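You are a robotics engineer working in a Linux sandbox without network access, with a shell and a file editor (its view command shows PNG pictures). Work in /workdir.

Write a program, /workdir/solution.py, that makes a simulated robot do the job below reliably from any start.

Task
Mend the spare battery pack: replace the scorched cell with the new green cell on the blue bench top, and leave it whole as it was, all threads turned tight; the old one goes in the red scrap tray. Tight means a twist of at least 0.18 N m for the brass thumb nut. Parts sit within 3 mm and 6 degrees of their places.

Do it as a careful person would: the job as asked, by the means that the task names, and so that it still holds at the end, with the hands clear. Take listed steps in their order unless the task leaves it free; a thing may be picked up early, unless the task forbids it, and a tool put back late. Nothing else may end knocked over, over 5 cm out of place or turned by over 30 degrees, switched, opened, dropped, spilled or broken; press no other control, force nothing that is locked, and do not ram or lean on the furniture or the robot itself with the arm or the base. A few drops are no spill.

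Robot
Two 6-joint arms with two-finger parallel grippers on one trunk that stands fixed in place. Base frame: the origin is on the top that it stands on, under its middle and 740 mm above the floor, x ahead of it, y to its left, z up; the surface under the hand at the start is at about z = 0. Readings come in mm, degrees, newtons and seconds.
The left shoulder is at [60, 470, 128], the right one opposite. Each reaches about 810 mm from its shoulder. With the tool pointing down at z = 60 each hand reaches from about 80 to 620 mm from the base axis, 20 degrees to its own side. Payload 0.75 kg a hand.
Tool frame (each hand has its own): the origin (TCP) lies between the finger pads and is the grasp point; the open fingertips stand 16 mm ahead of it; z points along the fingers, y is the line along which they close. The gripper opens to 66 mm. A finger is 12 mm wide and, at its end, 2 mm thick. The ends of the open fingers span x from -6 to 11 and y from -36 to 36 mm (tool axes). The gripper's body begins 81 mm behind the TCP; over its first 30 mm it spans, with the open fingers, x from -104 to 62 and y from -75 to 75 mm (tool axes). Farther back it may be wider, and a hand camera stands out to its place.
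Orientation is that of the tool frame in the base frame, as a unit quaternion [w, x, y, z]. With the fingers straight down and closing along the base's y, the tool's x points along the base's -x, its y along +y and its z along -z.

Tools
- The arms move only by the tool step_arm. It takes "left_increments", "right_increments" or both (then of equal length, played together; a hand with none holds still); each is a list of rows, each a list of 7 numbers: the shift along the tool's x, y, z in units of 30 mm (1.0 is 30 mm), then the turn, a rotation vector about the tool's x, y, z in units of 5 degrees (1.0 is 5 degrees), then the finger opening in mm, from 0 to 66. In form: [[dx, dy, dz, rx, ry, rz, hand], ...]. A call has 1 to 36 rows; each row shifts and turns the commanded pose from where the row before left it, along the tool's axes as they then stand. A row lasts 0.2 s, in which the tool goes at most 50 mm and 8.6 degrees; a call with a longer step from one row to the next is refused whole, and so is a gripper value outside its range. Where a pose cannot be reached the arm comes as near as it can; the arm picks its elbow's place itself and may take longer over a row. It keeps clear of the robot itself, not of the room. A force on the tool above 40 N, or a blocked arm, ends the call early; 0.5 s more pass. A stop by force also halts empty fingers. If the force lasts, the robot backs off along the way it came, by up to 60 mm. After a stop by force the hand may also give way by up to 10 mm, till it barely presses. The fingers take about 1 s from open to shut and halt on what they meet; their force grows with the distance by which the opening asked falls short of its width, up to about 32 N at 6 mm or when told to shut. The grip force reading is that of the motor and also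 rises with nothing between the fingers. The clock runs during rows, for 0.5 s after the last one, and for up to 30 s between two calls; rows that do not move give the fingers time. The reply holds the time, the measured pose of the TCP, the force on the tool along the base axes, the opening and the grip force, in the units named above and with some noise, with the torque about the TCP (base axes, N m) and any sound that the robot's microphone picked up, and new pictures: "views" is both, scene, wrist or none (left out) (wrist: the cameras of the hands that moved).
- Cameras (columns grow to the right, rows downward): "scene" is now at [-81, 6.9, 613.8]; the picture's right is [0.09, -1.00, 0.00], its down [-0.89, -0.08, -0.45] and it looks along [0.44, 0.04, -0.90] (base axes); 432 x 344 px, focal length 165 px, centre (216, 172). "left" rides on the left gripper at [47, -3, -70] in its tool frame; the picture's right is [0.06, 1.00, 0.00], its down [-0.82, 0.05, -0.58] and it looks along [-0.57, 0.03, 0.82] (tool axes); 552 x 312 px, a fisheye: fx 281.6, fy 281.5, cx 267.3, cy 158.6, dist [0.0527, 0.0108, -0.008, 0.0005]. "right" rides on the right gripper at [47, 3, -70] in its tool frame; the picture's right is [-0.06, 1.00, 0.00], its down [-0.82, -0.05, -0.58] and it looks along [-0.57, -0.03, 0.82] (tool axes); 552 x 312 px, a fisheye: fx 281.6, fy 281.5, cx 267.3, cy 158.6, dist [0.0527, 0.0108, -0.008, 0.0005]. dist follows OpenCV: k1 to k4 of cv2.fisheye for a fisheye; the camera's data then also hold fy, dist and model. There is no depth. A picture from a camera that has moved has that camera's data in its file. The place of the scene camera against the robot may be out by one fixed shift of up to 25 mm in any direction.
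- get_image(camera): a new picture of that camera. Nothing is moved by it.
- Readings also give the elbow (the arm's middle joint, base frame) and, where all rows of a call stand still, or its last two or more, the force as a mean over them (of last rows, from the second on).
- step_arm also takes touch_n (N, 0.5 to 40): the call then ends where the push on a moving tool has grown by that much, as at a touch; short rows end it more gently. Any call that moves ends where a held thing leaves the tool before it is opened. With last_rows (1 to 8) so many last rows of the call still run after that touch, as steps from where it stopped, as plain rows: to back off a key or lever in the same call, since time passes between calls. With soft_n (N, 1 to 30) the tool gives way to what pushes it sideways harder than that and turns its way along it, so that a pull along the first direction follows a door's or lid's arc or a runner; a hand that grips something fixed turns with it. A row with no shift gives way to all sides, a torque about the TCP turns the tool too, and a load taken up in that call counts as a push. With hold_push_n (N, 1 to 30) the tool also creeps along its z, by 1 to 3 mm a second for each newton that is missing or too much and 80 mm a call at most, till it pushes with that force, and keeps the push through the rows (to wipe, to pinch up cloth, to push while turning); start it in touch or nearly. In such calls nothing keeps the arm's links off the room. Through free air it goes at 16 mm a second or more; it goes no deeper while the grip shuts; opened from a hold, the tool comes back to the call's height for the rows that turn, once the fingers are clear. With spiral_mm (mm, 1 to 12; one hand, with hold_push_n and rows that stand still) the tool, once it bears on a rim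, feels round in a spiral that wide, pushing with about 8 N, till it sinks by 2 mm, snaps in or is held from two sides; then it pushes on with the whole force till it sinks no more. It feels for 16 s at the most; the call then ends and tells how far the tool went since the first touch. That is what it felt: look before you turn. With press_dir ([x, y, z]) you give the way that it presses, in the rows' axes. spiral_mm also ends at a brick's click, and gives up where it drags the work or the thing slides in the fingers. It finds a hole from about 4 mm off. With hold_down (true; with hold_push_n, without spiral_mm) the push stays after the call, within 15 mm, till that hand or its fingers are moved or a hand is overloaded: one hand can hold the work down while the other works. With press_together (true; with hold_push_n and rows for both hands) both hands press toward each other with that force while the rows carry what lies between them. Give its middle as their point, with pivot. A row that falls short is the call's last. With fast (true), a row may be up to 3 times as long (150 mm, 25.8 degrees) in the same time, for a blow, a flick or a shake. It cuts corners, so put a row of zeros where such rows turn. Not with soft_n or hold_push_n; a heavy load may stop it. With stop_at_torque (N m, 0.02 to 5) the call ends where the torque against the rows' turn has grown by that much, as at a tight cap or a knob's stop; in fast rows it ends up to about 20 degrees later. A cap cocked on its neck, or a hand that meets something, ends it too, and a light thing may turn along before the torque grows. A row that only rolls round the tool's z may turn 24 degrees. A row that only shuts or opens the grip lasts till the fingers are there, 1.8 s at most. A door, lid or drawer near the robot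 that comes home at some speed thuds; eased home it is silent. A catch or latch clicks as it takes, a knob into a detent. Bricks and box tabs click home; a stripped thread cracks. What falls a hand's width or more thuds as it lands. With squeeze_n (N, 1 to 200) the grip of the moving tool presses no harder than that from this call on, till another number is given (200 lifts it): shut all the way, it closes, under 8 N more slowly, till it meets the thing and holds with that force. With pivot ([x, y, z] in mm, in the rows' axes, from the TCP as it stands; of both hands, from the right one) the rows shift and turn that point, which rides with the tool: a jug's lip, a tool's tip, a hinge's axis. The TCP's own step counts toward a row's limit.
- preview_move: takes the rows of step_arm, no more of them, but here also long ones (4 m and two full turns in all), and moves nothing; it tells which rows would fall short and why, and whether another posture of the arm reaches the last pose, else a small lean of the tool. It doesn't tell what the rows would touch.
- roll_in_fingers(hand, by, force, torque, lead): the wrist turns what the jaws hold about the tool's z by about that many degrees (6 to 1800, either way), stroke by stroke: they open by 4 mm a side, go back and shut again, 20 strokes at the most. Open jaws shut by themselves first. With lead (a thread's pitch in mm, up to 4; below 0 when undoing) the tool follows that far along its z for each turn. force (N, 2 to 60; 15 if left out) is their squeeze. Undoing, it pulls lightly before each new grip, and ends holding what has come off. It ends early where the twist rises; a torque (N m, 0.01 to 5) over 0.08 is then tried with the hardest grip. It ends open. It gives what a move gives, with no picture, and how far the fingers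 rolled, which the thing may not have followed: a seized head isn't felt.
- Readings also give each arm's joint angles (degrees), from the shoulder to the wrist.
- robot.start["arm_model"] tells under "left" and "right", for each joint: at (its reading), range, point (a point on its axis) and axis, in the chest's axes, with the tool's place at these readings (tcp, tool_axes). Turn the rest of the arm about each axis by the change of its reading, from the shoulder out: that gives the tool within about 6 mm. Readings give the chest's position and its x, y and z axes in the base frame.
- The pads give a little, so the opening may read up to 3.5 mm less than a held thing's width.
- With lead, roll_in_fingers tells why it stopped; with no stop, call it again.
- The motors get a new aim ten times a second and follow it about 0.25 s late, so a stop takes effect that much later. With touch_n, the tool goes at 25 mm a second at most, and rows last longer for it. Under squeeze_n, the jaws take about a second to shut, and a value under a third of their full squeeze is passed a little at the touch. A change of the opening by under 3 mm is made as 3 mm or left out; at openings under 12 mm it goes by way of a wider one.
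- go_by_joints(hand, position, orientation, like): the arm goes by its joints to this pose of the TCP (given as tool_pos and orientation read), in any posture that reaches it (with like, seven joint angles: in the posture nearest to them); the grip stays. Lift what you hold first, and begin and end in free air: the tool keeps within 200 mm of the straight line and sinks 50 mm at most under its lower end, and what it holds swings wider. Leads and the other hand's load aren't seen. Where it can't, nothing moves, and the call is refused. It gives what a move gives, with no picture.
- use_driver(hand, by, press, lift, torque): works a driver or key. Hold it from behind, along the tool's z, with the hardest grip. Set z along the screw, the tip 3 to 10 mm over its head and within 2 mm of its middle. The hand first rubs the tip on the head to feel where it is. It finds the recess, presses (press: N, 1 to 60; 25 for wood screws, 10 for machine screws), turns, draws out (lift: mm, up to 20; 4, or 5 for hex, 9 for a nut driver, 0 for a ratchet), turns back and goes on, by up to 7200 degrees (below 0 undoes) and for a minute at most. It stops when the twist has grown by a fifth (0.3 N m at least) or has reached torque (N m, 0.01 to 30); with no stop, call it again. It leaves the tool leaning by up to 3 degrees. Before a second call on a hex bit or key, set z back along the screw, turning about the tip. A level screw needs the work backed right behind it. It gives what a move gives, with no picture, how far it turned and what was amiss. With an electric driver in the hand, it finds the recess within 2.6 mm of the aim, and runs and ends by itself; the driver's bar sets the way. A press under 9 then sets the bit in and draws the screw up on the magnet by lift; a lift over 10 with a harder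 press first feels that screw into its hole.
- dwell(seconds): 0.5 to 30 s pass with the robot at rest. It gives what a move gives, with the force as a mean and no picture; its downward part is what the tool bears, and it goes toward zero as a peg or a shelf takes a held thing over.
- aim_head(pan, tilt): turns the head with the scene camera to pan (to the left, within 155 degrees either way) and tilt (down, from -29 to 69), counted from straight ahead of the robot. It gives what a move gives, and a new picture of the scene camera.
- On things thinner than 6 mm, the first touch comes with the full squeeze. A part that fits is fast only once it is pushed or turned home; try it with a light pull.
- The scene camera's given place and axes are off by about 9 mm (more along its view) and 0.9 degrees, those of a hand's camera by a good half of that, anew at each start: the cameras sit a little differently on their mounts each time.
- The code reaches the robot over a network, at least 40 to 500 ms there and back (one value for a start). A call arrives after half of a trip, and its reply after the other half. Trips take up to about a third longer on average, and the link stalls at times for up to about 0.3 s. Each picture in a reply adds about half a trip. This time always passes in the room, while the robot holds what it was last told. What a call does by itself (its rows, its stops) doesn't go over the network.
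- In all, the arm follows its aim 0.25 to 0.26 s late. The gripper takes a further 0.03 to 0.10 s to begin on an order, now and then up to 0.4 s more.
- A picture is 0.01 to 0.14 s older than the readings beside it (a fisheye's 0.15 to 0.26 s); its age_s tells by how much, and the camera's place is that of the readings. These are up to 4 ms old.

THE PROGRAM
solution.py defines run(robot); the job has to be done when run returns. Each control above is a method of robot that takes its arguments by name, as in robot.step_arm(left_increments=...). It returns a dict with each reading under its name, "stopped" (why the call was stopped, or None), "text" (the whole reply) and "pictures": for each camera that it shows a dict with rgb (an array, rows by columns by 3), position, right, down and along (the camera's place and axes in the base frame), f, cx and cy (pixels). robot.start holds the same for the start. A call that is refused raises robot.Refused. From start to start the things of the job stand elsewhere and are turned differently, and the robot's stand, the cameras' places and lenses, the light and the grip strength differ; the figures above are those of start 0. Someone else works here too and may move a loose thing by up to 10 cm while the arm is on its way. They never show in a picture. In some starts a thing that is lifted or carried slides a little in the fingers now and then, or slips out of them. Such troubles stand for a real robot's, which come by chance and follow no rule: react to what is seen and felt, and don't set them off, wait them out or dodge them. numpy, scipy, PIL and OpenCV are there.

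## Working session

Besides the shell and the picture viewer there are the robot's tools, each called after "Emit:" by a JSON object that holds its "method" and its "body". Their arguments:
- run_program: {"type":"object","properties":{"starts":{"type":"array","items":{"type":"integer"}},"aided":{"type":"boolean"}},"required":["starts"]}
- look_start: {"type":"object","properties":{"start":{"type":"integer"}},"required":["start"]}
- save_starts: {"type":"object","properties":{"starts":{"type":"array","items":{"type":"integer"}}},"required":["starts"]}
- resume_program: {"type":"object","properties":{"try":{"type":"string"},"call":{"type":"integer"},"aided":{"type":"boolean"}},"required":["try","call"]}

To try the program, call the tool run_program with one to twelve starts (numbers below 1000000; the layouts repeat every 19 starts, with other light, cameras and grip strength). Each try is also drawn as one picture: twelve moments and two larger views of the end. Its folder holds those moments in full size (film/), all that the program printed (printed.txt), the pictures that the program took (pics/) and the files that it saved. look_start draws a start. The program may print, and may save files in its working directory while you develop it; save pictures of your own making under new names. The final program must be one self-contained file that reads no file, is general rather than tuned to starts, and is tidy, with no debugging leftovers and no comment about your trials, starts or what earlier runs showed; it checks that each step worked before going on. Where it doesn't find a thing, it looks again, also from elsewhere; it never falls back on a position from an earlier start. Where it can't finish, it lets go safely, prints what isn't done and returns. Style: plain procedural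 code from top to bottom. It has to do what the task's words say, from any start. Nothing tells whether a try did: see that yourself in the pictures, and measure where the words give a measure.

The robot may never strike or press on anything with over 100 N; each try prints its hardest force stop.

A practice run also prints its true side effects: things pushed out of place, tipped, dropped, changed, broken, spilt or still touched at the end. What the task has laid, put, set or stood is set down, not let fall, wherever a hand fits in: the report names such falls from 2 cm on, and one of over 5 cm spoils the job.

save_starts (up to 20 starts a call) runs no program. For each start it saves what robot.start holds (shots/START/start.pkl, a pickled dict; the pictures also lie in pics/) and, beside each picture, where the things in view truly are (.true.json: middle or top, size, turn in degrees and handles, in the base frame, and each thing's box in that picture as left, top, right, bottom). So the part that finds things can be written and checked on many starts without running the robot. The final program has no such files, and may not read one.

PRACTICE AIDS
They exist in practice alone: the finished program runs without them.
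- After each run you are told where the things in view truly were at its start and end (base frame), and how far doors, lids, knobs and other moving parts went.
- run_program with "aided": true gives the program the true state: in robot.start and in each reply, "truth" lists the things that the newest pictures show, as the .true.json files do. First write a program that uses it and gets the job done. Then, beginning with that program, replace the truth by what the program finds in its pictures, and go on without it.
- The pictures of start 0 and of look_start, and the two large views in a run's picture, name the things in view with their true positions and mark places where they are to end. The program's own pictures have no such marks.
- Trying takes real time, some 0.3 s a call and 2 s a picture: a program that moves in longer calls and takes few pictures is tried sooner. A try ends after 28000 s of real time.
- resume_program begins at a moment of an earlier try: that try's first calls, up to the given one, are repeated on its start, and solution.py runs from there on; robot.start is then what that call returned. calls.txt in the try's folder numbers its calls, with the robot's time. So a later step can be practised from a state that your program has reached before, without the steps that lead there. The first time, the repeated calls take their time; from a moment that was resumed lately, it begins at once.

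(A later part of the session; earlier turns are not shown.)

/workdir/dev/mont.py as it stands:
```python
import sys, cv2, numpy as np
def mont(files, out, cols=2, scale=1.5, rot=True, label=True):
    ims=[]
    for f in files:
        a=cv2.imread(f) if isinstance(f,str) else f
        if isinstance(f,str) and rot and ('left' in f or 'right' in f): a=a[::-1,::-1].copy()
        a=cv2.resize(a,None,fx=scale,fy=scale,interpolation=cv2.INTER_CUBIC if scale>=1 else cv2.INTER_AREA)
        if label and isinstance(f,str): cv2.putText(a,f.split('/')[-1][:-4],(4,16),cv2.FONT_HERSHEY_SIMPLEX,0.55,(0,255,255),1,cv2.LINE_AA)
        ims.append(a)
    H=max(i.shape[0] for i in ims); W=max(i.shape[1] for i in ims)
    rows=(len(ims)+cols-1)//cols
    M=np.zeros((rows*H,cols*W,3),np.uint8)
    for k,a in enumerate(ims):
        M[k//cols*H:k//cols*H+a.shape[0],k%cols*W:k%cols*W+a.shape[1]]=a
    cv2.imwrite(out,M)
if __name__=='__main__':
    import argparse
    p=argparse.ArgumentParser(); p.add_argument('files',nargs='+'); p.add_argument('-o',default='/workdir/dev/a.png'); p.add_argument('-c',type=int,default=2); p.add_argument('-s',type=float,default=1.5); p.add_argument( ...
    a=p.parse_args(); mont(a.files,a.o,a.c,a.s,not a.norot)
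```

```bash
cd /workdir && cat src/j_nuts.py src/k_cells.py
```

```text
# ------------------------------------------------------------------ the thumb nuts

def nut_arm(job, nut):
    point = (job.pack.pose @ nut.seat)[:3, 3]
    left, right = radius_of(job.left, point), radius_of(job.right, point)
    return job.left if left < 480 or left < right else job.right


def rolled_grip(arm, nut, roll):
    """The grip on a nut's axis at which the last joint is turned by about roll, anticlockwise from above."""
    yaw = bearing(arm, nut.pose[:3, 3]) + roll - arm.spin * arm.errors[5] - heading(nut.pose)
    return tool_pose((0, 0, GRIPS["nut"].height), yaw)


def roll_range(arm, nut):
    """The widest span of the last joint over which the gripper's body keeps clear of the trunk."""
    rolls = np.arange(-155, 156, 5.0)
    trunk = np.array([inv(nut.pose @ rolled_grip(arm, nut, roll))[:2, 3] for roll in rolls])
    clear = norm(trunk - np.clip(trunk, (-90, -55), (50, 55)), axis=1) > 40
    ends = np.flatnonzero(np.diff(np.r_[False, clear, False])).reshape(-1, 2)
    if not len(ends):
        raise Trouble("a nut is too near the robot's trunk")
    first, last = ends[np.diff(ends).argmax()]
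    return rolls[first], rolls[last - 1]


def nut_height(job, arm, nut):
    """Rise off a nut and measure how high it sits on its stud, where the lines of sight from two sides cross."""
    low, high = roll_range(arm, nut)
    shift(arm, (0, 0, 32))
    feet, slopes = [], []
    for roll in np.clip((low + high) / 2 + np.array([-85, 85]), low, high):
        travel(arm, raised(nut.pose @ rolled_grip(arm, nut, roll), 32) @ pose((10, 0, 0)))
        picture = look(arm)
        if not refresh(job, arm, nut, picture):
            seek(arm, job.pack)
            raise Trouble("the pack was lost from sight")
        if not locate(arm, picture, nut, 15):
            nut.spot, arm.lost = None, nut
            dress_pack(job)
            raise Trouble("a nut does not show on its stud")
        top, eye = placed(inv(job.pack.pose), [placed(nut.pose, (0, 0, 16)), camera_of(arm, picture)[:3, 3]])
        slopes.append((eye - top)[:2] / (eye - top)[2])
        feet.append(top[:2] - slopes[-1] * (top[2] - 16))
    apart = slopes[0] - slopes[1]
    height = (feet[1] - feet[0]) @ apart / (apart @ apart)
    log_note('nut height', round(height, 1), norm(apart))  #DEV
    nut.spot = raised(nut.seat, np.clip(height, SEAT["nut"], NUT_REST) - NUT_REST)
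    dress_pack(job)
    return height


def turn_nut(job, arm, nut, turns):
    """Turn a nut stroke by stroke, down the stud if turns > 0; True once the twist rises on the way down."""
    set_opening(arm, 56.0)
    approach(job, arm, nut, lambda: rolled_grip(arm, nut, roll_range(arm, nut)[int(turns > 0)]))
    stroke = np.sign(turns) * np.ptp(roll_range(arm, nut))
    for _ in range(int(np.ceil(360 * turns / stroke))):
        set_opening(arm, 0.0, squeeze_n=25)
        if not holds(arm, "nut"):
            set_opening(arm, 42.0)
            return False
        play(arm, roll_rows(arm, stroke), **({"stop_at_torque": 0.1} if turns > 0 else {}))
        if arm.stopped:
            set_opening(arm, 38.0)
            return turns > 0
        sink = nut.spot[2, 3] - np.clip(nut.spot[2, 3] - stroke / 360, SEAT["nut"], NUT_REST)
        nut.spot, arm.opening = raised(nut.spot, -sink), 38.0
        play(arm, still(arm) + [[0, 0, sink / 30, 0, 0, 0, arm.opening]] + roll_rows(arm, -stroke))
        arm.aim = arm.joints if arm.stopped else reach_for(
            arm, raised(forward(arm, arm.aim + arm.errors[:6]), -sink))
    return False


def unscrew(job, arm, nut):
    for _ in range(4):
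        turn_nut(job, arm, nut, nut.spot[2, 3] - NUT_REST - 0.7)
        dress_pack(job)
        if nut_height(job, arm, nut) > NUT_REST - 1.3:
            return
    raise Trouble("a nut does not come undone")


def tighten(job, arm, nut):
    """Twist a seated nut in small steps, with the hardest grip, until the readings show it tight."""
    set_opening(arm, 56.0)
    approach(job, arm, nut, lambda: rolled_grip(arm, nut, np.dot(roll_range(arm, nut), (0.3, 0.7))))
    set_opening(arm, 0.0, squeeze_n=200)
    twists, tight = [], False
    while holds(arm, "nut") and len(twists) < 20 and not tight:
        arm.aim = arm.aim + (0, 0, 0, 0, 0, 3 * arm.spin)
        play(arm, roll_rows(arm, 3) + still(arm, 3))
        twists.append(-arm.twist)
        log_note('twist', round(arm.twist, 2), arm.joints[5], arm.width)  #DEV
        tight = len(twists) > 3 and (np.mean(twists[-2:]) > 0.27 or sum(twists[-5:]) / 5 > 0.22)
    set_opening(arm, 38.0)
    shift(arm, (0, 0, 45))
    return tight


def screw_down(job, arm, nut):
    for _ in range(6):
        stuck = turn_nut(job, arm, nut, nut.spot[2, 3] - SEAT["nut"] + 2.0)
        dress_pack(job)
        if nut_height(job, arm, nut) < SEAT["nut"] + 2 and stuck and tighten(job, arm, nut):
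            return
    raise Trouble("a nut does not turn tight")

# ------------------------------------------------------------------ the cells
# A cell's z points along it, to the end that is up in the pack.

HANDOVER = pose((200, 30, 200), (-45, 0, 0)) @ flat(0, 0, -CELL_LENGTH / 2, 90)


def read_slots(job):
    """Find the scorched cell's slot and, from its neighbours, whether the red end belongs up there."""
    arm, pack = use(job, job.left), job.pack
    ring = np.array([placed(flat(0, 0, 83.6, yaw), (10.5, 0, 0)) for yaw in range(0, 360, 12)])
    votes = {colour: np.zeros(4) for colour in ("red", "dark", "seen")}
    for roll, offset in ((0, (-20, 0)), (60, (-20, 0)), (-60, (-40, 0)), (110, (0, 0)), (-110, (0, 0))):
        view = viewpoint(arm, placed(pack.pose, (0, 0, 80)), roll, offset, 235)
        if strain_of(arm, view) > 15:
            continue
        move_over(arm, view)
        picture = look(arm)
        if not locate(arm, picture, pack):
            continue
        for k, x in enumerate(SLOT_X):
            pixels = project(picture, placed(inv(camera_of(arm, picture)) @ pack.pose, ring + (x, 0, 0)))
            red = colour_votes(picture, "red", pixels) > 0.5
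            dull = sample(picture.rgb, pixels).max(2) < 65
            clear = sample(picture.clear, pixels) > 0.99
            votes["red"][k] += (red & ~dull).sum()
            votes["dark"][k] += (dull & clear).sum()
            votes["seen"][k] += clear.sum()
        log_note('slots', votes)  #DEV
        if votes["seen"].min() >= 20:
            dark, red = votes["dark"] / votes["seen"], votes["red"] / votes["seen"]
            slot = int(dark.argmax())
            same = np.array([(k - slot) % 2 == 0 for k in range(4) if k != slot])
            says_up = (np.delete(red, slot) > 0.4) == same
            if dark[slot] > 0.6 and np.delete(dark, slot).max() < 0.4 and len(set(says_up)) == 1:
                return slot, bool(says_up[0])
    raise Trouble("the scorched cell cannot be told from the others")


def locate_offered(arm, cell):
    """Update the pose of a cell that the other hand holds out, which may read it a centimetre off."""
    picture = look(arm)
    fits = [fit_thing(arm, picture, cell, cell.pose @ pose(step)) for step in product((0, -8, 8), repeat=3)]
    fit = max(fits, key=lambda f: f.support)
    log_fits(arm, picture, cell, fits, fit)  #DEV
    if fit.share > 0.55:
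        cell.pose = camera_of(arm, picture) @ fit.relative
    return fit.share > 0.55


def hand_over(job, giver, taker):
    """Pass the cell between the hands over the middle of the bench."""
    cell = giver.load
    grips = {"left": flat(0, 0, 0, 90 - heading(job.cell_grip)) @ job.cell_grip, "right": SIDE_GRIP}
    grip = grips[taker.name]
    giver.hold = spun(giver.hold, grips[giver.name])
    set_opening(taker, 58.0)
    move_over(taker, HANDOVER @ grip @ pose((0, 0, -130)))
    move_over(giver, HANDOVER @ inv(giver.hold))
    for standoff in (70, 95, 55, 80):
        look_past_load(giver)
        seen = Record(**{**vars(cell), "pose": tool_now(giver) @ giver.hold, "doubt": np.array([4, 4, 3, 1, 1, 1])})
        for distance in (standoff, 36):
            settle(taker, seen.pose @ grip @ pose((0, 0, -distance)), 2.0)
            shown = locate_offered(taker, seen)
        cell.pose = seen.pose
        if shown and glide(taker, cell.pose @ grip) < 3 and close_on(taker, cell):
            giver.load = None
            set_opening(giver, 58.0)
            shift(giver, -110 * tool_now(giver)[:3, 2], 25.0)
            look_past_load(taker)
            go_home(giver)
            return
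        shift(taker, -45 * tool_now(taker)[:3, 2])
    raise Trouble(f"the {taker.name} hand does not get hold of the {cell.name}")


def fetch_cell(job, cell, arm):
    """Get a cell into one hand: the left takes it standing, the right lying, and they pass it on if need be."""
    first = use(job, job.right if lies(cell) else job.left)
    pick(job, first, cell)
    if first is not arm:
        hand_over(job, first, arm)


def tray_place(arm, tray):
    """The held cell's pose on the tray's floor that the arm reaches best, leaning the hand if it must."""
    def cost(option):
        goal = place_for(*option) @ inv(arm.hold)
        strain = strain_of(arm, goal) + strain_of(arm, raised(goal, SAFE_HEIGHT))
        return strain + 0.5 * abs(option[1]) + (0.05 * abs(joints_for(arm, goal)[5]) if strain < 1000 else 0)

    def place_for(yaw, lean):
        return tray.pose @ flat(0, 0, TRAY_FLOOR + 16 + 0.2 * abs(lean), yaw) @ LYING @ flat(0, 0, 0, lean)

    return place_for(*min(((yaw, lean) for yaw in range(0, 360, 30) for lean in (0, -14, 14, -28, 28)), key=cost))


def in_tray(job):
    middle = placed(inv(job.tray.pose) @ job.old.pose, (0, 0, CELL_LENGTH / 2))
    log_note('in tray', middle)  #DEV
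    return (abs(middle) < (*TRAY[0].half, 42)).all()


def lay_in_tray(job, arm):
    cell, tray = arm.load, job.tray
    for _ in range(5):
        before, place = tray.pose, tray_place(arm, tray)
        move_over(arm, raised(place @ inv(arm.hold), 80))
        if not locate(arm, look_past_load(arm), tray):
            seek(arm, tray)
        elif norm(gap(before, tray.pose)[:2]) < 15 and set_down(arm, flat(*gap(before, tray.pose)[:2]) @ place):
            break
    else:
        raise Trouble("the old cell cannot be laid in the scrap tray")
    shift(arm, (0, 0, 30))
    picture = look(arm)
    if locate(arm, picture, tray, 40) and locate(arm, picture, cell, 40) and not in_tray(job):
        raise Trouble("the old cell is not in the scrap tray")


def find_scorched_cell(job):
    slot, red_up = read_slots(job)
    old = job.old
    old.spot = old.seat = job.new.seat = flat(SLOT_X[slot], 0, SEAT["cell"])
    old.pose = job.pack.pose @ old.spot
    job.cell_grip = best_grip(job, job.left, old, grips_on(old), [old.pose])
    if not red_up:
        job.new.shape = [Record(**{**vars(b), "bottom": CELL_LENGTH - b.top, "top": CELL_LENGTH - b.bottom})
                         for b in NEW_CELL]
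    seek(use(job, job.right), job.tray, flat(250, -200))


def scrap_old_cell(job):
    if not in_tray(job):
        fetch_cell(job, job.old, job.right)
        lay_in_tray(job, job.right)


def fit_new_cell(job):
    if job.new.pose is None:
        seek(use(job, job.right), job.new, flat(200, -150, CRADLE_HEIGHT) @ LYING)
    if job.new.spot is None:
        fetch_cell(job, job.new, job.left)
        insert(job, job.left)
```

```bash
cd /workdir && cat src/k_lost.py src/l_run.py && cat dev/build.py dev/devlog.py
```

```text
# ------------------------------------------------------------------ when something falls

FLAT_LEVELS, ODD_LEVELS = (0, SEAT["nut"]), (14, 28, 48, 70, 88)


def rests_of(thing):
    """The poses in which a thing comes to rest on a level surface."""
    return [raised(LYING, 16), np.eye(4)] if "cell" in thing.name else [np.eye(4)]


def fit_across(arm, pictures, thing, place, rests_flat):
    """Fit a pose to several pictures in turn; gives how many agree, their merit and the pose."""
    upright = np.kron(np.eye(2), place[:3, :3])
    doubt = upright.T @ np.diag([8.0, 8, 2.5, 1, 1, 7] if rests_flat else [8.0, 8, 7, 7, 7, 7]) ** 2 @ upright
    state, merits = np.zeros(6), []
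    for picture in pictures:
        relative = inv(camera_of(arm, picture)) @ place
        fit = fit_edges(picture, lambda eye: visible_edges(thing.shape, eye), lambda step: nudged(relative, step),
                        state, doubt + np.diag([1, 1, 1, 0.3, 0.3, 0.3]), reaches=WIDE_REACHES)
        if rated(picture, thing.shape, fit, nudged(relative, fit.state)).good:
            state, doubt = fit.state, fit.covariance
            merits.append(fit.merit)
    return len(merits), sum(merits), nudged(place, state)


def over_pack(job, point, margin):
    return (abs(placed(inv(job.pack.pose), point)[:2]) < BASE[0].half + margin).all()


def look_below(job, arm, thing):
    """Look from three sides for a thing under the place where it was lost, on the bench or on the pack."""
    below, pictures, found = flat(*thing.pose[:2, 3], 0, heading(thing.pose)), [], []
    for roll, offset in ((0, (-70, 0)), (75, (-20, -70)), (-75, (-20, 70))):
        view = viewpoint(arm, placed(below, (0, 0, 40)), roll, offset, 270)
        if strain_of(arm, view) < 15:
            move_over(arm, view)
            pictures.append(look(arm))
    levels = FLAT_LEVELS + (() if thing.name == "nut" else ODD_LEVELS)
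    middle = (0, 0, max(b.top for b in thing.shape) - 6)
    for first, rest, level in product(range(len(pictures)), rests_of(thing), levels):
        if level and not over_pack(job, below[:3, 3], 130):
            continue
        picture, others = pictures[first], pictures[first:] + pictures[:first]
        for place in search(picture, camera_of(arm, picture), thing, raised(below @ rest, level), 160, 2):
            count, merit, place = fit_across(arm, others, thing, place, level in FLAT_LEVELS)
            supported = not level or over_pack(job, placed(place, middle), 10)
            if count >= 2 and supported and depth_in(job.pack.shape, job.pack.pose, placed(place, [middle])) < 4:
                away = norm(gap(below, place)[:2])
                found.append((merit / (1 + away / 100), place, None if level else max(place[2, 3], rest[2, 3])))
    log_note('below', [(round(merit), place[:3, 3].round(), round(place[2, 2], 2)) for merit, place, _ in found])  #DEV
    if found:
        _, thing.pose, thing.level = max(found, key=lambda entry: entry[0])
    return bool(found)


def over_seat(job, thing, limit):
    points = key_points(thing)
    offsets = placed(thing.pose, points) - placed(job.pack.pose @ thing.seat, points)
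    return norm(offsets[:, :2], axis=1).max() < limit


def find_lost(job, arm):
    """Find where a thing has come to rest that fell from a hand: on its seat, on the pack or on the bench."""
    thing = arm.lost
    set_opening(use(job, arm), 66.0)
    shift(arm, (0, 0, max(top_of(thing) + 60 - tool_now(arm)[2, 3], 1)))
    if not (over_seat(job, thing, 15) and sits_right(job, arm, thing)):
        if not look_below(job, arm, thing):
            around = flat(*thing.pose[:2, 3], 0, heading(thing.pose)) @ rests_of(thing)[0]
            thing.level = around[2, 3]
            seek(arm, thing, around)
        elif over_seat(job, thing, 7) and not sits_right(job, arm, thing) and thing.name == "nut":
            thing.spot = thing.seat
            dress_pack(job)
    arm.lost = None


def take_stock(job):
    """Set down what is held and find what has fallen."""
    for arm in (job.left, job.right):
        if arm.load is not None:
            park(job, use(job, arm))
            seek(arm, job.pack)
        if arm.lost is not None:
            find_lost(job, arm)

# ------------------------------------------------------------------ the job

def new_job(robot):
    job = Record(left=new_arm(robot, "left"), right=new_arm(robot, "right"), free=np.zeros(GRID.shape[:2], bool),
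                 pack=new_thing("pack", BASE, 180, level=0), tray=new_thing("scrap tray", TRAY, 180, level=0),
                 old=new_thing("old cell", OLD_CELL, 360),
                 new=new_thing("new cell", NEW_CELL, 360, level=CRADLE_HEIGHT),
                 nuts=[new_thing("nut", NUT, 0, flat(x, 0, NUT_REST)) for x in STUD_X],
                 parts={name: new_thing(name, shape, 180, flat(0, 0, SEAT[name]))
                        for name, shape in (("spacer", SPACER), ("board", BOARD), ("hood", HOOD))})
    job.pack.doubt = np.array([8, 8, 0.3, 0.15, 0.15, 4])
    for nut in job.nuts:
        nut.spot = raised(nut.seat, SEAT["nut"] - NUT_REST)
    dress_pack(job)
    return job


def look_round(job):
    """Calibrate both arms; turning the right one's first joint makes them agree on where the pack is."""
    go_home(job.right)
    survey(job, job.left)
    go_home(job.left)
    agreed = job.pack.pose
    survey(job, job.right)
    swing = bearing(job.right, agreed[:3, 3]) - bearing(job.right, job.pack.pose[:3, 3])
    log_note('swing', swing, gap(agreed, job.pack.pose))  #DEV
    if norm(gap(agreed, job.pack.pose)[:2]) < 25:
        job.right.errors[0] += swing * job.right.axes[0, 2]
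        job.pack.pose, job.pack.watcher = agreed, None
    for thing in [*job.parts.values(), *job.nuts]:
        thing.pose = job.pack.pose @ thing.spot


def take_off_nut(job, nut):
    arm = use(job, nut_arm(job, nut))
    if nut.spot is not None:
        unscrew(job, arm, nut)
    pick(job, arm, nut)
    park(job, arm)


def take_off(job, part):
    pick(job, use(job, job.left), part)
    park(job, job.left)


def put_back(job, part):
    if part.spot is None:
        pick(job, use(job, job.left), part)
        insert(job, job.left)


def put_back_nut(job, nut):
    if nut.spot is None:
        arm = use(job, min((job.left, job.right), key=lambda arm: radius_of(arm, nut.pose[:3, 3])))
        pick(job, arm, nut)
        insert(job, arm)
    screw_down(job, use(job, nut_arm(job, nut)), nut)


def steps_of(job):
    parts = job.parts
    return [("look round", look_round, ()),
            *(("take off a nut", take_off_nut, (nut,)) for nut in job.nuts),
            *((f"take off the {name}", take_off, (parts[name],)) for name in ("hood", "board", "spacer")),
            ("find the scorched cell and the tray", find_scorched_cell, ()),
            ("scrap the old cell", scrap_old_cell, ()),
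            ("fit the new cell", fit_new_cell, ()),
            *((f"put back the {name}", put_back, (parts[name],)) for name in ("spacer", "board", "hood")),
            *(("screw on a nut", put_back_nut, (nut,)) for nut in job.nuts)]


def persist(job, step, things):
    """Do a step; after a slip or a hitch, take stock and begin it again."""
    for tries_left in reversed(range(6)):
        try:
            take_stock(job)
            return step(job, *things)
        except Trouble as trouble:
            if not tries_left:
                raise
            print(f"Trying again: {trouble}.")
            log_note('! AGAIN', trouble)  #DEV


def let_go(job):
    """Set down whatever is held and draw the hands back."""
    for arm in (job.left, job.right):
        try:
            if arm.load is not None:
                park(job, use(job, arm))
            set_opening(arm, 66.0)
            go_home(arm)
        except (Trouble, arm.robot.Refused) as trouble:
            print(f"The {arm.name} hand is not clear: {trouble}.")


def run(robot):
    job = new_job(robot)
    job = dev_start(robot, job)  #DEV
    steps = steps_of(job)
    for number, (_, step, things) in enumerate(steps):
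        if dev_skip(job, number, _): continue  #DEV
        try:
            persist(job, step, things)
        except (Trouble, robot.Refused) as trouble:
            print(f"Stopped: {trouble}. Not done: {', '.join(name for name, _, _ in steps[number:])}.")
            log_note('STOPPED', trouble.args[0], traceback.format_exc()[-900:]); look(job.left); look(job.right)  #DEV
            break
    else:
        print("The pack is mended.")
    let_go(job)
import sys,glob,re
src=''.join(open(f).read() for f in ['/workdir/src/_head.py']+sorted(glob.glob('/workdir/src/[a-y]_*.py')))
a=dict(x.split('=') for x in sys.argv[1:] if '=' in x)
if 'final' in sys.argv: src=''.join(l for l in src.splitlines(True) if '#DEV' not in l)
else:
    res=(f"/workdir/runs/{a['run']}/job{a['step']}.pkl",int(a['step'])) if 'run' in a else None
    src+=f"\nRESUME={res}\nUNTIL={a.get('until',99)}\n"+open('/workdir/dev/devlog.py').read()
    if 'extra' in a: src+=open(a['extra']).read()
compile(src,'solution.py','exec'); open('/workdir/solution.py','w').write(src); print(len(src.splitlines()),'lines')
# ---- development only
import pickle, time, traceback, os
np.set_printoptions(suppress=True, precision=2, linewidth=220)
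DEV = Record(calls=0, t=0.0, truth=None, pics=[], force=0, trace=[], resume=None)
OUT = open('log.txt', 'w', buffering=1)
def log_note(*a): print(f'  [{DEV.calls}]', *a, file=OUT)
def log_call(arm, reply):
    DEV.calls += 1; DEV.t = reply['time_s']; DEV.F = reply[arm.name + '_ft_force']
    DEV.trace.append(dict(call=DEV.calls, t=DEV.t, name=arm.name, aim=arm.aim.copy(), joints=arm.joints.copy(), tool=tool_now(arm), F=DEV.F, T=reply[arm.name + '_torque'], width=arm.width, grip=reply[arm.name + '_grasp_force'], stopped=arm.stopped, by=[f.name for f in traceback.extract_stack()][-7:-2]))
    if arm.stopped: log_note('STOP', arm.name, arm.stopped[:110], DEV.F)
    for l in reply['text'].split('\n'):
        if any(k in l for k in ('sound', 'heard', 'short', 'click', 'thud', 'crack')): log_note('TEXT', l[:200])
    if reply.get('pictures'):
        DEV.truth = reply.get('truth')
        DEV.pics.append(dict(call=DEV.calls, name=arm.name, joints=arm.joints, width=arm.width, errors=arm.errors.copy(), hold=arm.hold, load=arm.load and arm.load.name, truth=DEV.truth, mount=arm.mount))
def fits_text(fits): return ' '.join('%.2f/%.2f/%d%s' % (f.share, f.colour, f.support, 't' if getattr(f, 'tracked', 0) else '') for f in sorted(fits, key=lambda f: -f.merit)[:3])
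def log_fits(arm, picture, thing, fits, fit):
    DEV.pics[-1].setdefault('fits', []).append((thing.name, thing.shape, None if fit is None else fit.relative, None if thing.pose is None else inv(camera_of(arm, picture)) @ thing.pose))
    if fit is None: log_note(arm.name[0], 'NO', thing.name, fits_text(fits)); return
    P = fit.pose; d = '' if thing.pose is None else gap(thing.pose, P)
    log_note(arm.name[0], thing.name, P[:3, 3].round(1), round(heading(P), 1), 'd', d, fits_text(fits), *(['e', fit.state[:6]] if thing.name == 'pack' else []))
def log_hold(arm, picture, fits, fit):
    DEV.pics[-1].setdefault('fits', []).append(('hold', arm.load.shape, None if fit is None else fit.relative, inv(mount_of(arm)) @ arm.hold))
    log_note(arm.name[0], 'hold', arm.load.name, 'w', arm.width, 'NO' if fit is None else gap(arm.hold, mount_of(arm) @ fit.relative), fits_text(fits))
def log_settle(arm, goal, points, attempt):
    log_note(arm.name[0], 'settle', attempt, gap(goal, tool_now(arm)), 'F', DEV.F)
def dev_start(robot, job):
    now = robot.start['time_s']
    if now < 1: return job
    import glob
    best = None
    for f in sorted(glob.glob('/workdir/runs/*/job*.pkl')):
        got = pickle.load(open(f, 'rb'))
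        if len(got) < 3: continue
        miss = norm(got[0].left.joints - job.left.joints) + norm(got[0].right.joints - job.right.joints) + abs(got[2] - now) + 10 * norm(got[0].left.mount[:3, 3] - job.left.mount[:3, 3]) * 0
        if best is None or miss < best[0]: best = miss, f, got
    print('resuming', best[:2])
    job, DEV.calls, DEV.t = best[2]; DEV.resume = int(best[1].split('job')[-1][:-4])
    job.left.robot = job.right.robot = robot
    return job


def dev_skip(job, number, name):
    if DEV.resume and number < DEV.resume: return True
    robot = job.left.robot; job.left.robot = job.right.robot = None
    pickle.dump((job, DEV.calls, DEV.t), open(f'job{number}.pkl', 'wb')); job.left.robot = job.right.robot = robot
    print(f'== {number} {name} call {DEV.calls} t {DEV.t} cpu {time.process_time():.0f}', file=OUT); print(f'{number}:{DEV.calls}', end=' ')
    return number >= UNTIL
real_run = run
def run(robot):
    try: real_run(robot)
    except Exception: print(traceback.format_exc()[-700:]); log_note(traceback.format_exc())
    pickle.dump(DEV.pics, open('pics.pkl', 'wb')); pickle.dump(DEV.trace, open('trace.pkl', 'wb')); print('end call', DEV.calls, 't', DEV.t)
```

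```bash
cd /workdir && cat src/e_vision.py src/f_find.py
```

```text
# ------------------------------------------------------------------ pictures

BENCH_TINT = np.log(125) + np.array([-0.22, 0, 0.13])


def first_balance(rgb):
    """What makes up for a dark camera, as an addend to the logarithms of red, green and blue."""
    return np.full(3, max(0.0, np.log(160 / (np.percentile(rgb[..., 1], 90) + 6))))


def tints(logs):
    """How much redder and bluer than green each pixel is, and how much lighter than the bench top."""
    red, green, blue = logs.transpose(2, 0, 1)
    return red - green, blue - green, green - BENCH_TINT[1]


def balanced(arm, rgb):
    """The picture's logarithm, with exposure and colour cast judged from the blue bench top."""
    rgb = cv2.GaussianBlur(np.asarray(rgb, np.float32), (0, 0), max(0.7, 0.7 * float(arm.balance[1])))
    logs = np.log((rgb + 3) * np.exp(arm.balance) + 3)
    warm, cool, light = tints(logs)
    bench = (cool - warm > 0.2) & (abs(warm + 0.22) < 0.22) & (cool < 0.4) & (light > -0.7)
    if bench.mean() > 0.04:
        correction = BENCH_TINT - np.median(logs[bench], 0)
        logs, arm.balance = logs + correction, arm.balance + correction * bench.mean()
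    return logs.astype(np.float32)


def colour_maps(logs):
    """For each colour a map that is 1 where the picture has it."""
    warm, cool, light = tints(logs)
    plain = (abs(warm) < 0.2) & (abs(cool) < 0.22) & (cool - warm < 0.23)
    red = (warm > 0.45) & (cool > -0.1 - 0.35 * warm)
    return {"blue": (cool - warm > 0.23) & (cool > 0.02) & (warm > -0.5) & (light > -0.9),
            "yellow": (cool < np.where(light > 0.35, -0.25, -0.68)) & (warm > -0.15) & (warm < 0.6),
            "green": (warm < -0.25) & (cool < -0.12),
            "red": red,
            "brown": (warm > -0.08) & (light < -0.4) & ~red,
            "grey": plain & (light > -1.1) & (light < 0.25),
            "dark": (abs(warm) < 0.3) & (abs(cool) < 0.3) & (light < -0.55)}


def finger_lines(width, side):
    """A finger's outline as its camera sees it: root, two corners of the tip, knuckle, housing."""
    corners = np.array([(-40.0, 2.0, -108.0), (-0.3, 0.0, 15.3), (8.7, 0.0, 16.0), (22.0, 17.7, -38.9),
                        (22.0, 150.0, -38.9)])
    return (corners + (0, width / 2, 0)) * (1, side, 1)


def finger_edges(width):
    points, directions = [], []
    for side in (-1, 1):
        root, far, near, knuckle, _ = finger_lines(width, side)
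        for start, end, length in ((far, root, 35), (far, near, 8), (near, knuckle, 45)):
            direction = (end - start) / norm(end - start)
            steps = np.arange(1.0, length, length / 14)
            points.append(start + steps[:, None] * direction)
            directions.append(np.tile(direction, (len(steps), 1)))
    points = np.vstack(points)
    return points, np.vstack(directions), np.ones(len(points)), np.zeros(len(points), bool)


def mask_fingers(arm, picture):
    """Mark the part of the picture that the fingers leave clear."""
    covered = np.zeros(picture.rgb.shape[:2], np.uint8)
    for side in (-1, 1):
        corners = finger_lines(picture.width, side)
        line = np.vstack([np.linspace(a, b, 20) for a, b in zip(corners, corners[1:])])
        pixels = project(picture, placed(inv(mount_of(arm)), line))
        beyond = [(side * 2000, pixels[-1, 1]), (side * 2000, 2000), (pixels[0, 0], 2000)]
        cv2.fillPoly(covered, [np.vstack([pixels, beyond]).astype(np.int32)], 1)
    picture.clear = 1 - cv2.dilate(covered, np.ones((7, 7), np.uint8)).astype(np.float32)
    picture.clear[[0, 1, -2, -1]] = picture.clear[:, [0, 1, -2, -1]] = 0


def new_picture(arm, lens):
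    logs = balanced(arm, lens["rgb"])
    picture = Record(lens=lens, rgb=np.exp(logs) - 6, colours=colour_maps(logs), joints=arm.joints, width=arm.width)
    mask_fingers(arm, picture)
    return picture


def calibrate_mount(arm, pictures):
    """Find the camera's place on the hand from the dark fingers, which stand alike in all pictures."""
    blend = Record(lens=pictures[0].lens, rgb=np.max([p.rgb for p in pictures], 0),
                   clear=np.ones_like(pictures[0].clear))
    edges = points, directions, *_ = finger_edges(pictures[0].width)
    brightness = cv2.GaussianBlur(np.minimum(blend.rgb[..., 2], 110), (0, 0), 2)
    inside = placed(inv(arm.mount), points)
    inward = np.cross(inside, directions @ arm.mount[:3, :3])
    inward *= (np.sign((inward @ arm.mount[:3, :3].T)[:, 1] * points[:, 1]) / norm(inward, axis=1))[:, None]
    shifts = np.mgrid[-15:15.1:1.5, -15:15.1:1.5, -21:21.1:3].reshape(3, -1).T
    sides = [sample(brightness, project(blend, inside + step * inward - shifts[:, None])) for step in (-1, 1)]
    start = np.r_[shifts[abs(sides[0] - sides[1]).sum(1).argmax()], 0, 0, 0]
    fit = fit_edges(blend, lambda eye: edges, lambda state: inv(nudged(arm.mount, state)),
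                    np.zeros(6), np.diag(MOUNT_DOUBT) ** 2, start)
    if fit.share > 0.5:
        arm.errors[6:], arm.doubt[6:12, 6:12] = fit.state, fit.covariance + np.diag([0.09] * 3 + [0] * 3)
        for picture in pictures:
            mask_fingers(arm, picture)
    return fit.share > 0.5

# ------------------------------------------------------------------ finding things

def new_thing(name, shape, turns, seat=None, level=None):
    """turns: through how many degrees about the upright the thing has to be sought.

    seat is its pose in the pack when it is put on; spot is its pose there now, or None while it is off.
    level is the height at which it rests flat, if that is known; watcher is the arm that saw it last;
    tried lists the tool's poses in which it has been reached for in vain.
    """
    return Record(name=name, shape=shape, turns=turns, pose=None, seat=seat, spot=seat, level=level, watcher=None,
                  doubt=np.array([8, 8, 1.5, 0.6, 0.6, 4]), tried=[])


def levelled(place, level):
    """The nearest pose that stands upright or lies flat at a height."""
    axis = place[:3, 2]
    wanted = axis * (0, 0, 1) if abs(axis[2]) > 0.7 else axis * (1, 1, 0)
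    return pose((*place[:2, 3], level), rotation(np.degrees(np.cross(axis, wanted / norm(wanted)))) @ place[:3, :3])


def colour_probes(shape):
    """Points that should and should not show a colour: (colour, points, weight) for each group."""
    groups = []
    for b in shape:
        if b.colour is None:
            continue
        plan, normals = outline(b, b.half.sum() / 7)
        inside = np.vstack([plan - 3 * normals, (plan[::2] - b.middle) * (0.8, 0.4) + b.middle])
        inset = min(3, (b.top - b.bottom) / 4)
        for z in (b.bottom + inset, b.top - inset):
            for ring, weight in ((inside, 1.0), (plan + 5 * normals, -0.5)):
                groups.append((b.colour, np.c_[ring, np.full(len(ring), z)], weight / len(ring)))
    return groups


def telling(shape, colour, points, weight, eye):
    """Which probes tell something from this eye: inner ones not hidden, outer ones off the outline."""
    shown = np.ones(len(points), bool)
    for b in shape:
        if b.top > b.bottom and (b.colour == colour) == (weight < 0):
            shown &= ~hidden_by(b, points if weight > 0 else 3 * points - 2 * eye, eye)
    return points[shown]


def colour_votes(picture, colour, pixels):
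    """1 where the colour shows, -1 where it does not and 0 where nothing can be seen."""
    return sample((2 * picture.colours[colour].astype(np.float32) - 1) * picture.clear, pixels)


def colour_match(picture, shape, relative):
    """How well the colours agree with a shape at a pose in the camera's axes, from -1 to 1."""
    agreed, seen = 0.0, 1e-6
    for colour, points, weight in colour_probes(shape):
        points = telling(shape, colour, points, weight, inv(relative)[:3, 3])
        if len(points):
            pixels = project(picture, placed(relative, points))
            agreed += weight * colour_votes(picture, colour, pixels).sum()
            seen += abs(weight) * sample(picture.clear, pixels).sum()
    return agreed / seen


def search(picture, camera, thing, around, span, count=3):
    """The likeliest poses of a thing by its colours, shifted by up to span and turned from a pose."""
    cell = 2.0 if span < 130 else 4.0
    reach, size = int(140 / cell), 2 * int(span / cell) + 1
    steps = (np.arange(size + 2 * reach) - reach - size // 2) * cell
    yaws = np.arange(0, max(thing.turns, 1), 4.0) - thing.turns // 8 * 4
    scores, total, layers = np.zeros((len(yaws), size, size), np.float32), 1e-6, {}
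    origin, attitude = flat(*around[:3, 3]), pose(turn=around[:3, :3])
    for colour, points, weight in colour_probes(thing.shape):
        if weight > 0:
            points = telling(thing.shape, colour, points, weight, 1e5 * around[2, :3])
        points = placed(attitude, points)
        total += abs(weight) * len(points)
        turned = np.rint([placed(flat(0, 0, 0, yaw), points)[:, :2] / cell for yaw in yaws]).astype(int) + reach
        for k, height in enumerate(np.rint(points[:, 2] / 3) * 3):
            if (colour, height) not in layers:
                plane = np.stack(np.broadcast_arrays(steps[:, None], steps, height), -1)
                layers[colour, height] = colour_votes(
                    picture, colour, project(picture, placed(inv(camera) @ origin, plane)))
            layer = layers[colour, height] * np.float32(weight)
            for score, (i, j) in zip(scores, turned[:, k]):
                score += layer[i:i + size, j:j + size]
    steps = steps[reach:reach + size]
    best = scores.max(0) / total - 0.1 * np.hypot(steps[:, None], steps) / span
    poses = []
    while len(poses) < count and best.max() > 0.05:
        i, j = np.unravel_index(best.argmax(), best.shape)
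        poses.append(origin @ flat(steps[i], steps[j], 0, yaws[scores[:, i, j].argmax()]) @ attitude)
        best[np.hypot(steps[:, None] - steps[i], steps - steps[j]) < 14] = -1
    return poses


def rated(picture, shape, fit, relative):
    fit.relative, fit.colour = relative, colour_match(picture, shape, relative)
    enough = fit.support > np.clip(shape[0].half[0], 18, 30)
    fit.good = enough and fit.share > 0.5 and fit.colour > 0.4 or fit.share > 0.66 and fit.support > 40
    fit.merit = fit.support * (0.7 + max(fit.colour, 0))
    return fit


def fit_thing(arm, picture, thing, place, tracked=False, wrist=(0, 0)):
    """Fit a thing's pose, and with it the arm's errors, to a picture."""
    doubt = arm.doubt.copy()
    if not tracked:
        place = place if thing.level is None else levelled(place, thing.level)
        upright = np.kron(np.eye(2), place[:3, :3])
        doubt[12:], doubt[:, 12:] = 0, 0
        doubt[12:, 12:] = upright.T @ np.diag(thing.doubt ** 2) @ upright
    moved = norm((picture.joints - arm.last_view)[:5])
    doubt += np.diag(np.r_[np.full(6, 0.0004 + 0.00001 * moved ** 2), np.zeros(6), 0.04, 0.04, 0, 0, 0, 0.01])

    def seen_from(state):
        return inv(camera_of(arm, picture, state)) @ nudged(place, state[12:])

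    prior = np.r_[arm.errors, np.zeros(6)]
    start = prior + np.r_[0, 0, 0, wrist, np.zeros(13)]
    fit = fit_edges(picture, lambda eye: visible_edges(thing.shape, eye), seen_from, prior, doubt, start,
                    NEAR_REACHES if tracked else WIDE_REACHES)
    fit.pose, fit.tracked = nudged(place, fit.state[12:]), tracked
    return rated(picture, thing.shape, fit, seen_from(fit.state))


def locate(arm, picture, thing, span=110, around=None):
    """Update a thing's pose from a picture, if it shows there. Views of the pack also calibrate the arm."""
    is_pack, around = thing.name == "pack", thing.pose if around is None else around
    starts = search(picture, camera_of(arm, picture), thing, around, span) if span else []
    fits = [fit_thing(arm, picture, thing, place) for place in starts]
    if fits and thing.turns == 180:
        first = max(fits, key=lambda f: f.merit)
        long = thing.shape[0].half[0] > 80
        variant = flat(slide_to_edges(picture, thing.shape, first.relative), 0) if long else flat(0, 0, 0, 90)
        fits.append(fit_thing(arm, picture, thing, first.pose @ variant))
    if thing.pose is not None:
        fits.append(fit_thing(arm, picture, thing, thing.pose, is_pack and thing.watcher is arm))
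        fits[-1].merit *= 1.4 if fits[-1].tracked else 1.15
    if is_pack and thing.pose is not None and arm.sightings < 3 and all(f.share < 0.75 for f in fits):
        fits += [fit_thing(arm, picture, thing, thing.pose, wrist=wrist)
                 for wrist in np.mgrid[-7.5:7.6:1.5, -7.5:7.6:1.5].reshape(2, -1).T]
    fit = max((f for f in fits if f.good), key=lambda f: f.merit, default=None)
    log_fits(arm, picture, thing, fits, fit)  #DEV
    if fit and is_pack:
        arm.errors, arm.doubt, arm.last_view = fit.state[:12], fit.covariance, picture.joints
        arm.sightings += 1
    if fit:
        thing.pose, thing.watcher = camera_of(arm, picture) @ fit.relative, arm
    return fit


def locate_load(arm, picture):
    """Update how the held thing sits in the fingers: as before, slid down, or swung between the pads."""
    shape, camera = arm.load.shape, inv(mount_of(arm))
    down = np.r_[-tool_now(arm)[2, :3] * (1, 0, 1), 0, 0, 0]

    def seen_from(state):
        return camera @ pose(state[:3], state[3:]) @ arm.hold

    def attempt(doubt, start=None):
        fit = fit_edges(picture, lambda eye: visible_edges(shape, eye, 1.5), seen_from, np.zeros(6), doubt, start)
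        return rated(picture, shape, fit, seen_from(fit.state))

    fits = [attempt(0.7 ** 2 * np.eye(6))]
    fits[0].merit *= 1.15
    if fits[0].share < 0.75 or norm(fits[0].state) > 1.2:
        swing = 4.0 if arm.load.turns == 180 else 1.2
        loose = np.diag([1.2, 0.7, 1.2, 0.7, swing, 0.7]) ** 2 + 5 ** 2 * np.outer(down, down)
        fits += [attempt(loose, slide * down + (0, 0, 0, 0, pitch, 0))
                 for slide in (0, -4, 4, 8) for pitch in (0, -1.5 * swing, 1.5 * swing)]
    fit = max((f for f in fits if f.good), key=lambda f: f.merit, default=None)
    log_hold(arm, picture, fits, fit)  #DEV
    if fit:
        arm.hold = inv(camera) @ fit.relative
    return fit is not None


def mask_load(arm, picture):
    covered = np.zeros(picture.clear.shape, np.uint8)
    relative = inv(mount_of(arm)) @ arm.hold
    for b in arm.load.shape:
        plan, _ = outline(b, 8)
        for z in np.linspace(b.bottom, b.top, int((b.top - b.bottom) / 6) + 2):
            pixels = project(picture, placed(relative, np.c_[plan, np.full(len(plan), z)]))
            cv2.fillPoly(covered, [np.clip(pixels, -3000, 3000).astype(np.int32)], 1)
    picture.clear = picture.clear * (1 - cv2.dilate(covered, np.ones((9, 9), np.uint8)))
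```

```bash
cd /workdir && cp -r src dev/src_027 && grep -n "STOP " runs/027_start124/log.txt | cut -c1-200 | head; grep -n "open_air" src/*.py dev/t65.py dev/core.py | cut -c1-170; cat dev/tr.py; cat dev/truth.py; cat dev/t65.py
```

```text
260:  [503] STOP left stopped in row 3 (left hand): the torque grew by the amount asked; the commanded pose is now the measured one [0.7, -0.3, 0.3]
280:  [535] STOP left stopped in row 4 (left hand): the force on the tool passed its limit at 61 N (the readings are from after the  [-2.9, -1.1, 3.4]
289:  [555] STOP left stopped (left hand): the force on the tool passed its limit at 40 N (the readings are from after the stop); th [-2.0, -2.1, 4.6]
315:  [613] STOP left stopped in row 3 (left hand): the torque grew by the amount asked; the commanded pose is now the measured one [-0.7, 0.9, 1.1]
src/h_survey.py:94:    job.open_air = cv2.morphologyEx(job.free.astype(np.uint8), cv2.MORPH_CLOSE, np.ones((35, 35))) > 0
src/i_handle.py:86:        unknown = ~job.open_air[tuple(grid_cells(placed(goal, GRIPPER_BODY)).T)]
src/i_handle.py:217:        unknown = ~job.open_air[tuple(grid_cells(footprint(thing.shape, view @ arm.hold)).T)]
dev/t65.py:5:    im=np.zeros(job.free.shape+(3,),np.uint8); im[job.open_air]=(90,90,90); im[job.free]=(200,150,100); s=2
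import pickle,numpy as np,sys
np.set_printoptions(suppress=True, precision=2, linewidth=220, floatmode='fixed')
for t in pickle.load(open(f'/workdir/runs/{sys.argv[1]}/trace.pkl','rb')):
    if int(sys.argv[2])<=t['call']<=int(sys.argv[3]): print(t['call'],t['name'][0],t['tool'][:3,3].round(1),'q',t['joints'],'aim-q',t['aim']-t['joints'],t['F'],t['width'],t['by'][-2:], *([t['T']] if len(sys.argv)>4 else []))
import pickle,sys
# python3 dev/truth.py RUN c0 c1 [name parts]
P=pickle.load(open(f'/workdir/runs/{sys.argv[1]}/pics.pkl','rb')); last=set()
for p in P:
    now=set()
    for t in p['truth'] or []:
        if not sys.argv[4:] or any(k in t['name'] for k in sys.argv[4:]): now.add(f"{t['name']} {t.get('centre')} yaw {t.get('yaw')} tilt {t.get('tilt')}")
    if int(sys.argv[2])<=p['call']<=int(sys.argv[3]) and now-last: print(p['call'],' | '.join(sorted(now-last)))
    last|=now
import sys; exec(open('/workdir/dev/core.py').read())
ims=[]
for spec in sys.argv[1:]:
    run,step,*cs=spec.split(':'); job=run_job(run,int(step)); T={x['call']:x for x in pickle.load(open(f'/workdir/runs/{run}/trace.pkl','rb'))}
    im=np.zeros(job.free.shape+(3,),np.uint8); im[job.open_air]=(90,90,90); im[job.free]=(200,150,100); s=2
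    im=cv2.resize(im,None,fx=s,fy=s,interpolation=cv2.INTER_NEAREST)
    px=lambda p:((np.asarray(p)[...,:2]-GRID[0,0])/GRID_STEP*s)[...,::-1].astype(np.int32)
    for t in [job.pack,job.tray,*job.parts.values(),*job.nuts]:
        if t.pose is not None and t.spot is None: cv2.polylines(im,[cv2.convexHull(px(footprint(t.shape,t.pose)))],True,(0,255,255))
    for c in cs: cv2.polylines(im,[cv2.convexHull(px(placed(T[int(c)]['tool'],GRIPPER_BODY)))],True,(0,0,255)); print(T[int(c)]['tool'][:3,3],heading(T[int(c)]['tool']))
    for p in ((0,0),(60,470),(60,-470)): cv2.circle(im,tuple(map(int,px(p))),3,(0,255,0),-1)
    im=flipall([im])[0][:, :560]; cv2.putText(im,run,(4,14),0,.5,(255,255,255)); ims.append(im)
mont(ims,'/workdir/dev/a.png',2,1)
```

```bash
cd /workdir && for s in 27 123 125 131; do echo "--- $s"; awk '/== 7/,/== 8/' runs/027_start$s/log.txt | tail -n 12 | cut -c1-170; done
```

```text
--- 27
  [268] r hold old cell w 30.0 [-0.04 -0.31 -0.06  0.01  0.11 -0.28] 0.88/0.76/116
  [268] r scrap tray [ 244.5 -200.5   -2. ] 1.2 d [-1.38  1.37  4.68  0.12 -0.25 -0.03] 0.90/0.99/68 0.90/0.99/68 0.88/0.88/60
  [270] r hold old cell w 30.0 [ 0.08 -0.05 -0.29  0.01  0.14  0.07] 0.86/0.34/112
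  [274] r settle glide [ 1.99  1.58  7.38  0.75 -0.45 -0.08] F [-3.1, -4.5, 21.4]
  [277] r hold old cell w 29.8 [-0.09  0.03  0.12  0.    0.24  0.06] 0.89/0.82/120
  [277] r scrap tray [ 244.6 -200.4   -2. ] 1.3 d [ 0.67  0.12  0.78  0.04 -0.06 -0.02] 0.90/1.00/68 0.95/1.00/78 0.85/0.90/57
  [279] r hold old cell w 29.8 [ 0.07 -0.05 -0.38  0.01  0.24  0.12] 0.85/0.31/109
  [283] r settle glide [ 0.51  0.86  3.72  0.24 -0.17 -0.02] F [-2.8, -2.5, 16.5]
  [287] r scrap tray [ 246.1 -201.6   -1.1] 1.6 d [ 1.68 -0.93  1.8  -0.31 -0.2   0.4 ] 0.87/0.93/102 0.87/0.93/103 0.47/0.48/27
  [287] r old cell [ 233.3 -232.6   20.1] 123.6 d [ 5.09 -2.12  0.23 -0.12  0.06  0.85] 0.79/0.05/71 0.66/-0.01/35 0.43/0.89/8
  [287] in tray [ 4.21 -0.17 21.9 ]
== 8 fit the new cell call 287 t 659.1 cpu 164
--- 123
  [279] r settle 1 [ 0.18  0.36  1.33 -0.04 -0.12  0.22] F [-1.0, -4.1, -1.3]
  [280] r old cell [200.5   5.2 172.3] 90.7 d [-1.11 -2.71  2.82  0.3   0.47 -0.46] 0.73/0.27/60 0.71/0.29/59 0.57/0.67/35
  [282] r settle glide [ 0.42  0.54  1.15  0.21  0.13 -0.3 ] F [-1.4, -3.8, 0.0]
  [286] r hold old cell w 29.8 [-0.64 -0.36 -0.19  0.01  0.02 -0.2 ] 0.86/0.23/110
  [290] r hold old cell w 29.8 [ 0.01 -0.   -0.24  0.    0.24  0.01] 0.83/0.73/104
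  [290] r scrap tray [ 140.2 -204.5   -2. ] -0.3 d [-0.16  1.68  3.29  0.07 -0.8  -0.2 ] 0.90/0.99/56 0.94/1.00/64 0.86/0.93/46
  [292] r hold old cell w 29.8 [ 0.08  0.13 -0.38 -0.    0.23  0.25] 0.83/0.38/105
  [296] r settle glide [ 0.29  2.27  5.34  0.62 -0.28  0.28] F [-1.5, -6.4, 21.1]
  [300] r scrap tray [ 141.7 -206.5   -1. ] -0.2 d [ 1.99 -1.24  1.86 -0.73 -0.07  0.18] 0.86/0.93/89 0.86/0.93/89 0.47/0.44/27
  [300] r old cell [ 127.  -235.4   19.8] 153.6 d [ 4.22 -2.17  0.61 -0.17  0.09  1.39] 0.74/0.17/64 0.40/0.80/6 0.33/-0.03/12
  [300] in tray [ 2.53  2.52 21.68]
== 8 fit the new cell call 300 t 777.7 cpu 188
--- 125
  [267] r hold old cell w 27.7 [ 2.68 -0.38 -2.11  0.01  0.55 -0.1 ] 0.77/0.98/78 0.77/0.98/78 0.68/0.98/62
  [267] r scrap tray [ 338.4 -203.7   -1.1] 0.1 d [-0.38  0.38  3.51  0.07 -0.52 -0.3 ] 0.89/0.92/49 0.84/0.89/47 0.84/0.76/47
  [269] r hold old cell w 27.7 [ 0.11 -0.17 -0.24 -0.   -0.17 -0.29] 0.79/0.49/87
  [273] r settle glide [ 1.86  1.61  8.06  0.5  -0.75 -0.11] F [-3.3, -3.8, 21.7]
  [276] r hold old cell w 27.7 [ 0.   -0.03 -0.14  0.    0.36  0.17] 0.81/0.91/91
  [276] r scrap tray [ 338.8 -201.6   -1. ] 0.1 d [ 0.28  2.08  0.78  0.08 -0.01 -0.07] 0.94/0.96/53 0.87/0.92/48 0.81/0.81/42
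  [278] r hold old cell w 27.7 [ 0.05 -0.05 -0.15  0.   -0.05 -0.27] 0.79/0.48/88
  [282] r settle glide [ 0.99  0.93  5.58  0.3  -0.44 -0.25] F [-1.6, -2.7, 17.4]
  [286] r scrap tray [ 342.3 -195.6   -1.4] 0.1 d [ 3.6   5.69  0.24  0.07 -0.07  0.04] 0.89/0.95/88 0.88/0.95/88 0.42/0.69/21
  [286] r old cell [ 301.1 -230.2   22.6] 12.9 d [ -8.24 -12.41   0.04   0.02  -0.04  -0.31] 0.77/0.87/47 0.38/0.60/13 0.26/0.68/6
  [286] in tray [-10.72 -18.17  25.19]
== 8 fit the new cell call 286 t 659.1 cpu 158
--- 131
  [259] r settle 1 [-0.08 -0.42  0.38 -0.09  0.09 -0.15] F [-1.2, -4.2, -0.2]
  [260] r old cell [199.2  11.2 170.2] 89.9 d [-1.01 -2.94  1.91  0.46  0.3  -0.29] 0.72/0.49/61 0.71/0.49/59 0.58/0.63/37
  [262] r settle glide [ 0.33 -0.07  0.14 -0.07 -0.15  0.01] F [-1.9, -4.2, 0.3]
  [266] r hold old cell w 29.9 [-0.64 -0.65  0.11  0.03 -0.02 -0.27] 0.93/0.46/127
  [270] r hold old cell w 29.8 [ 0.02  0.14 -0.22 -0.    0.16  0.16] 0.90/0.75/120
  [270] r scrap tray [ 187.4 -301.2   -0.3] 0.2 d [-0.65  1.52  2.36 -0.22 -0.64 -1.92] 0.94/1.00/81 0.94/1.00/81 0.85/0.88/62
  [272] r hold old cell w 29.8 [ 0.08  0.   -0.39  0.    0.25  0.13] 0.89/0.37/116
  [276] r settle glide [ 0.19  0.37  2.75  0.21 -0.14  0.14] F [-4.7, -5.2, 22.3]
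  [280] r scrap tray [ 192.2 -302.    -0.3] 0.5 d [ 4.46 -0.83 -0.05 -0.43  0.45  0.3 ] 0.92/0.93/112 0.92/0.93/113 0.48/0.59/40
  [280] r old cell [ 175.7 -333.5   19.8] 85.1 d [ 4.06 -1.75  0.88 -0.07  0.03  1.23] 0.81/0.04/75 0.50/0.84/12 0.37/0.60/8
  [280] in tray [-0.17  0.92 21.51]
== 8 fit the new cell call 280 t 689.6 cpu 149
```

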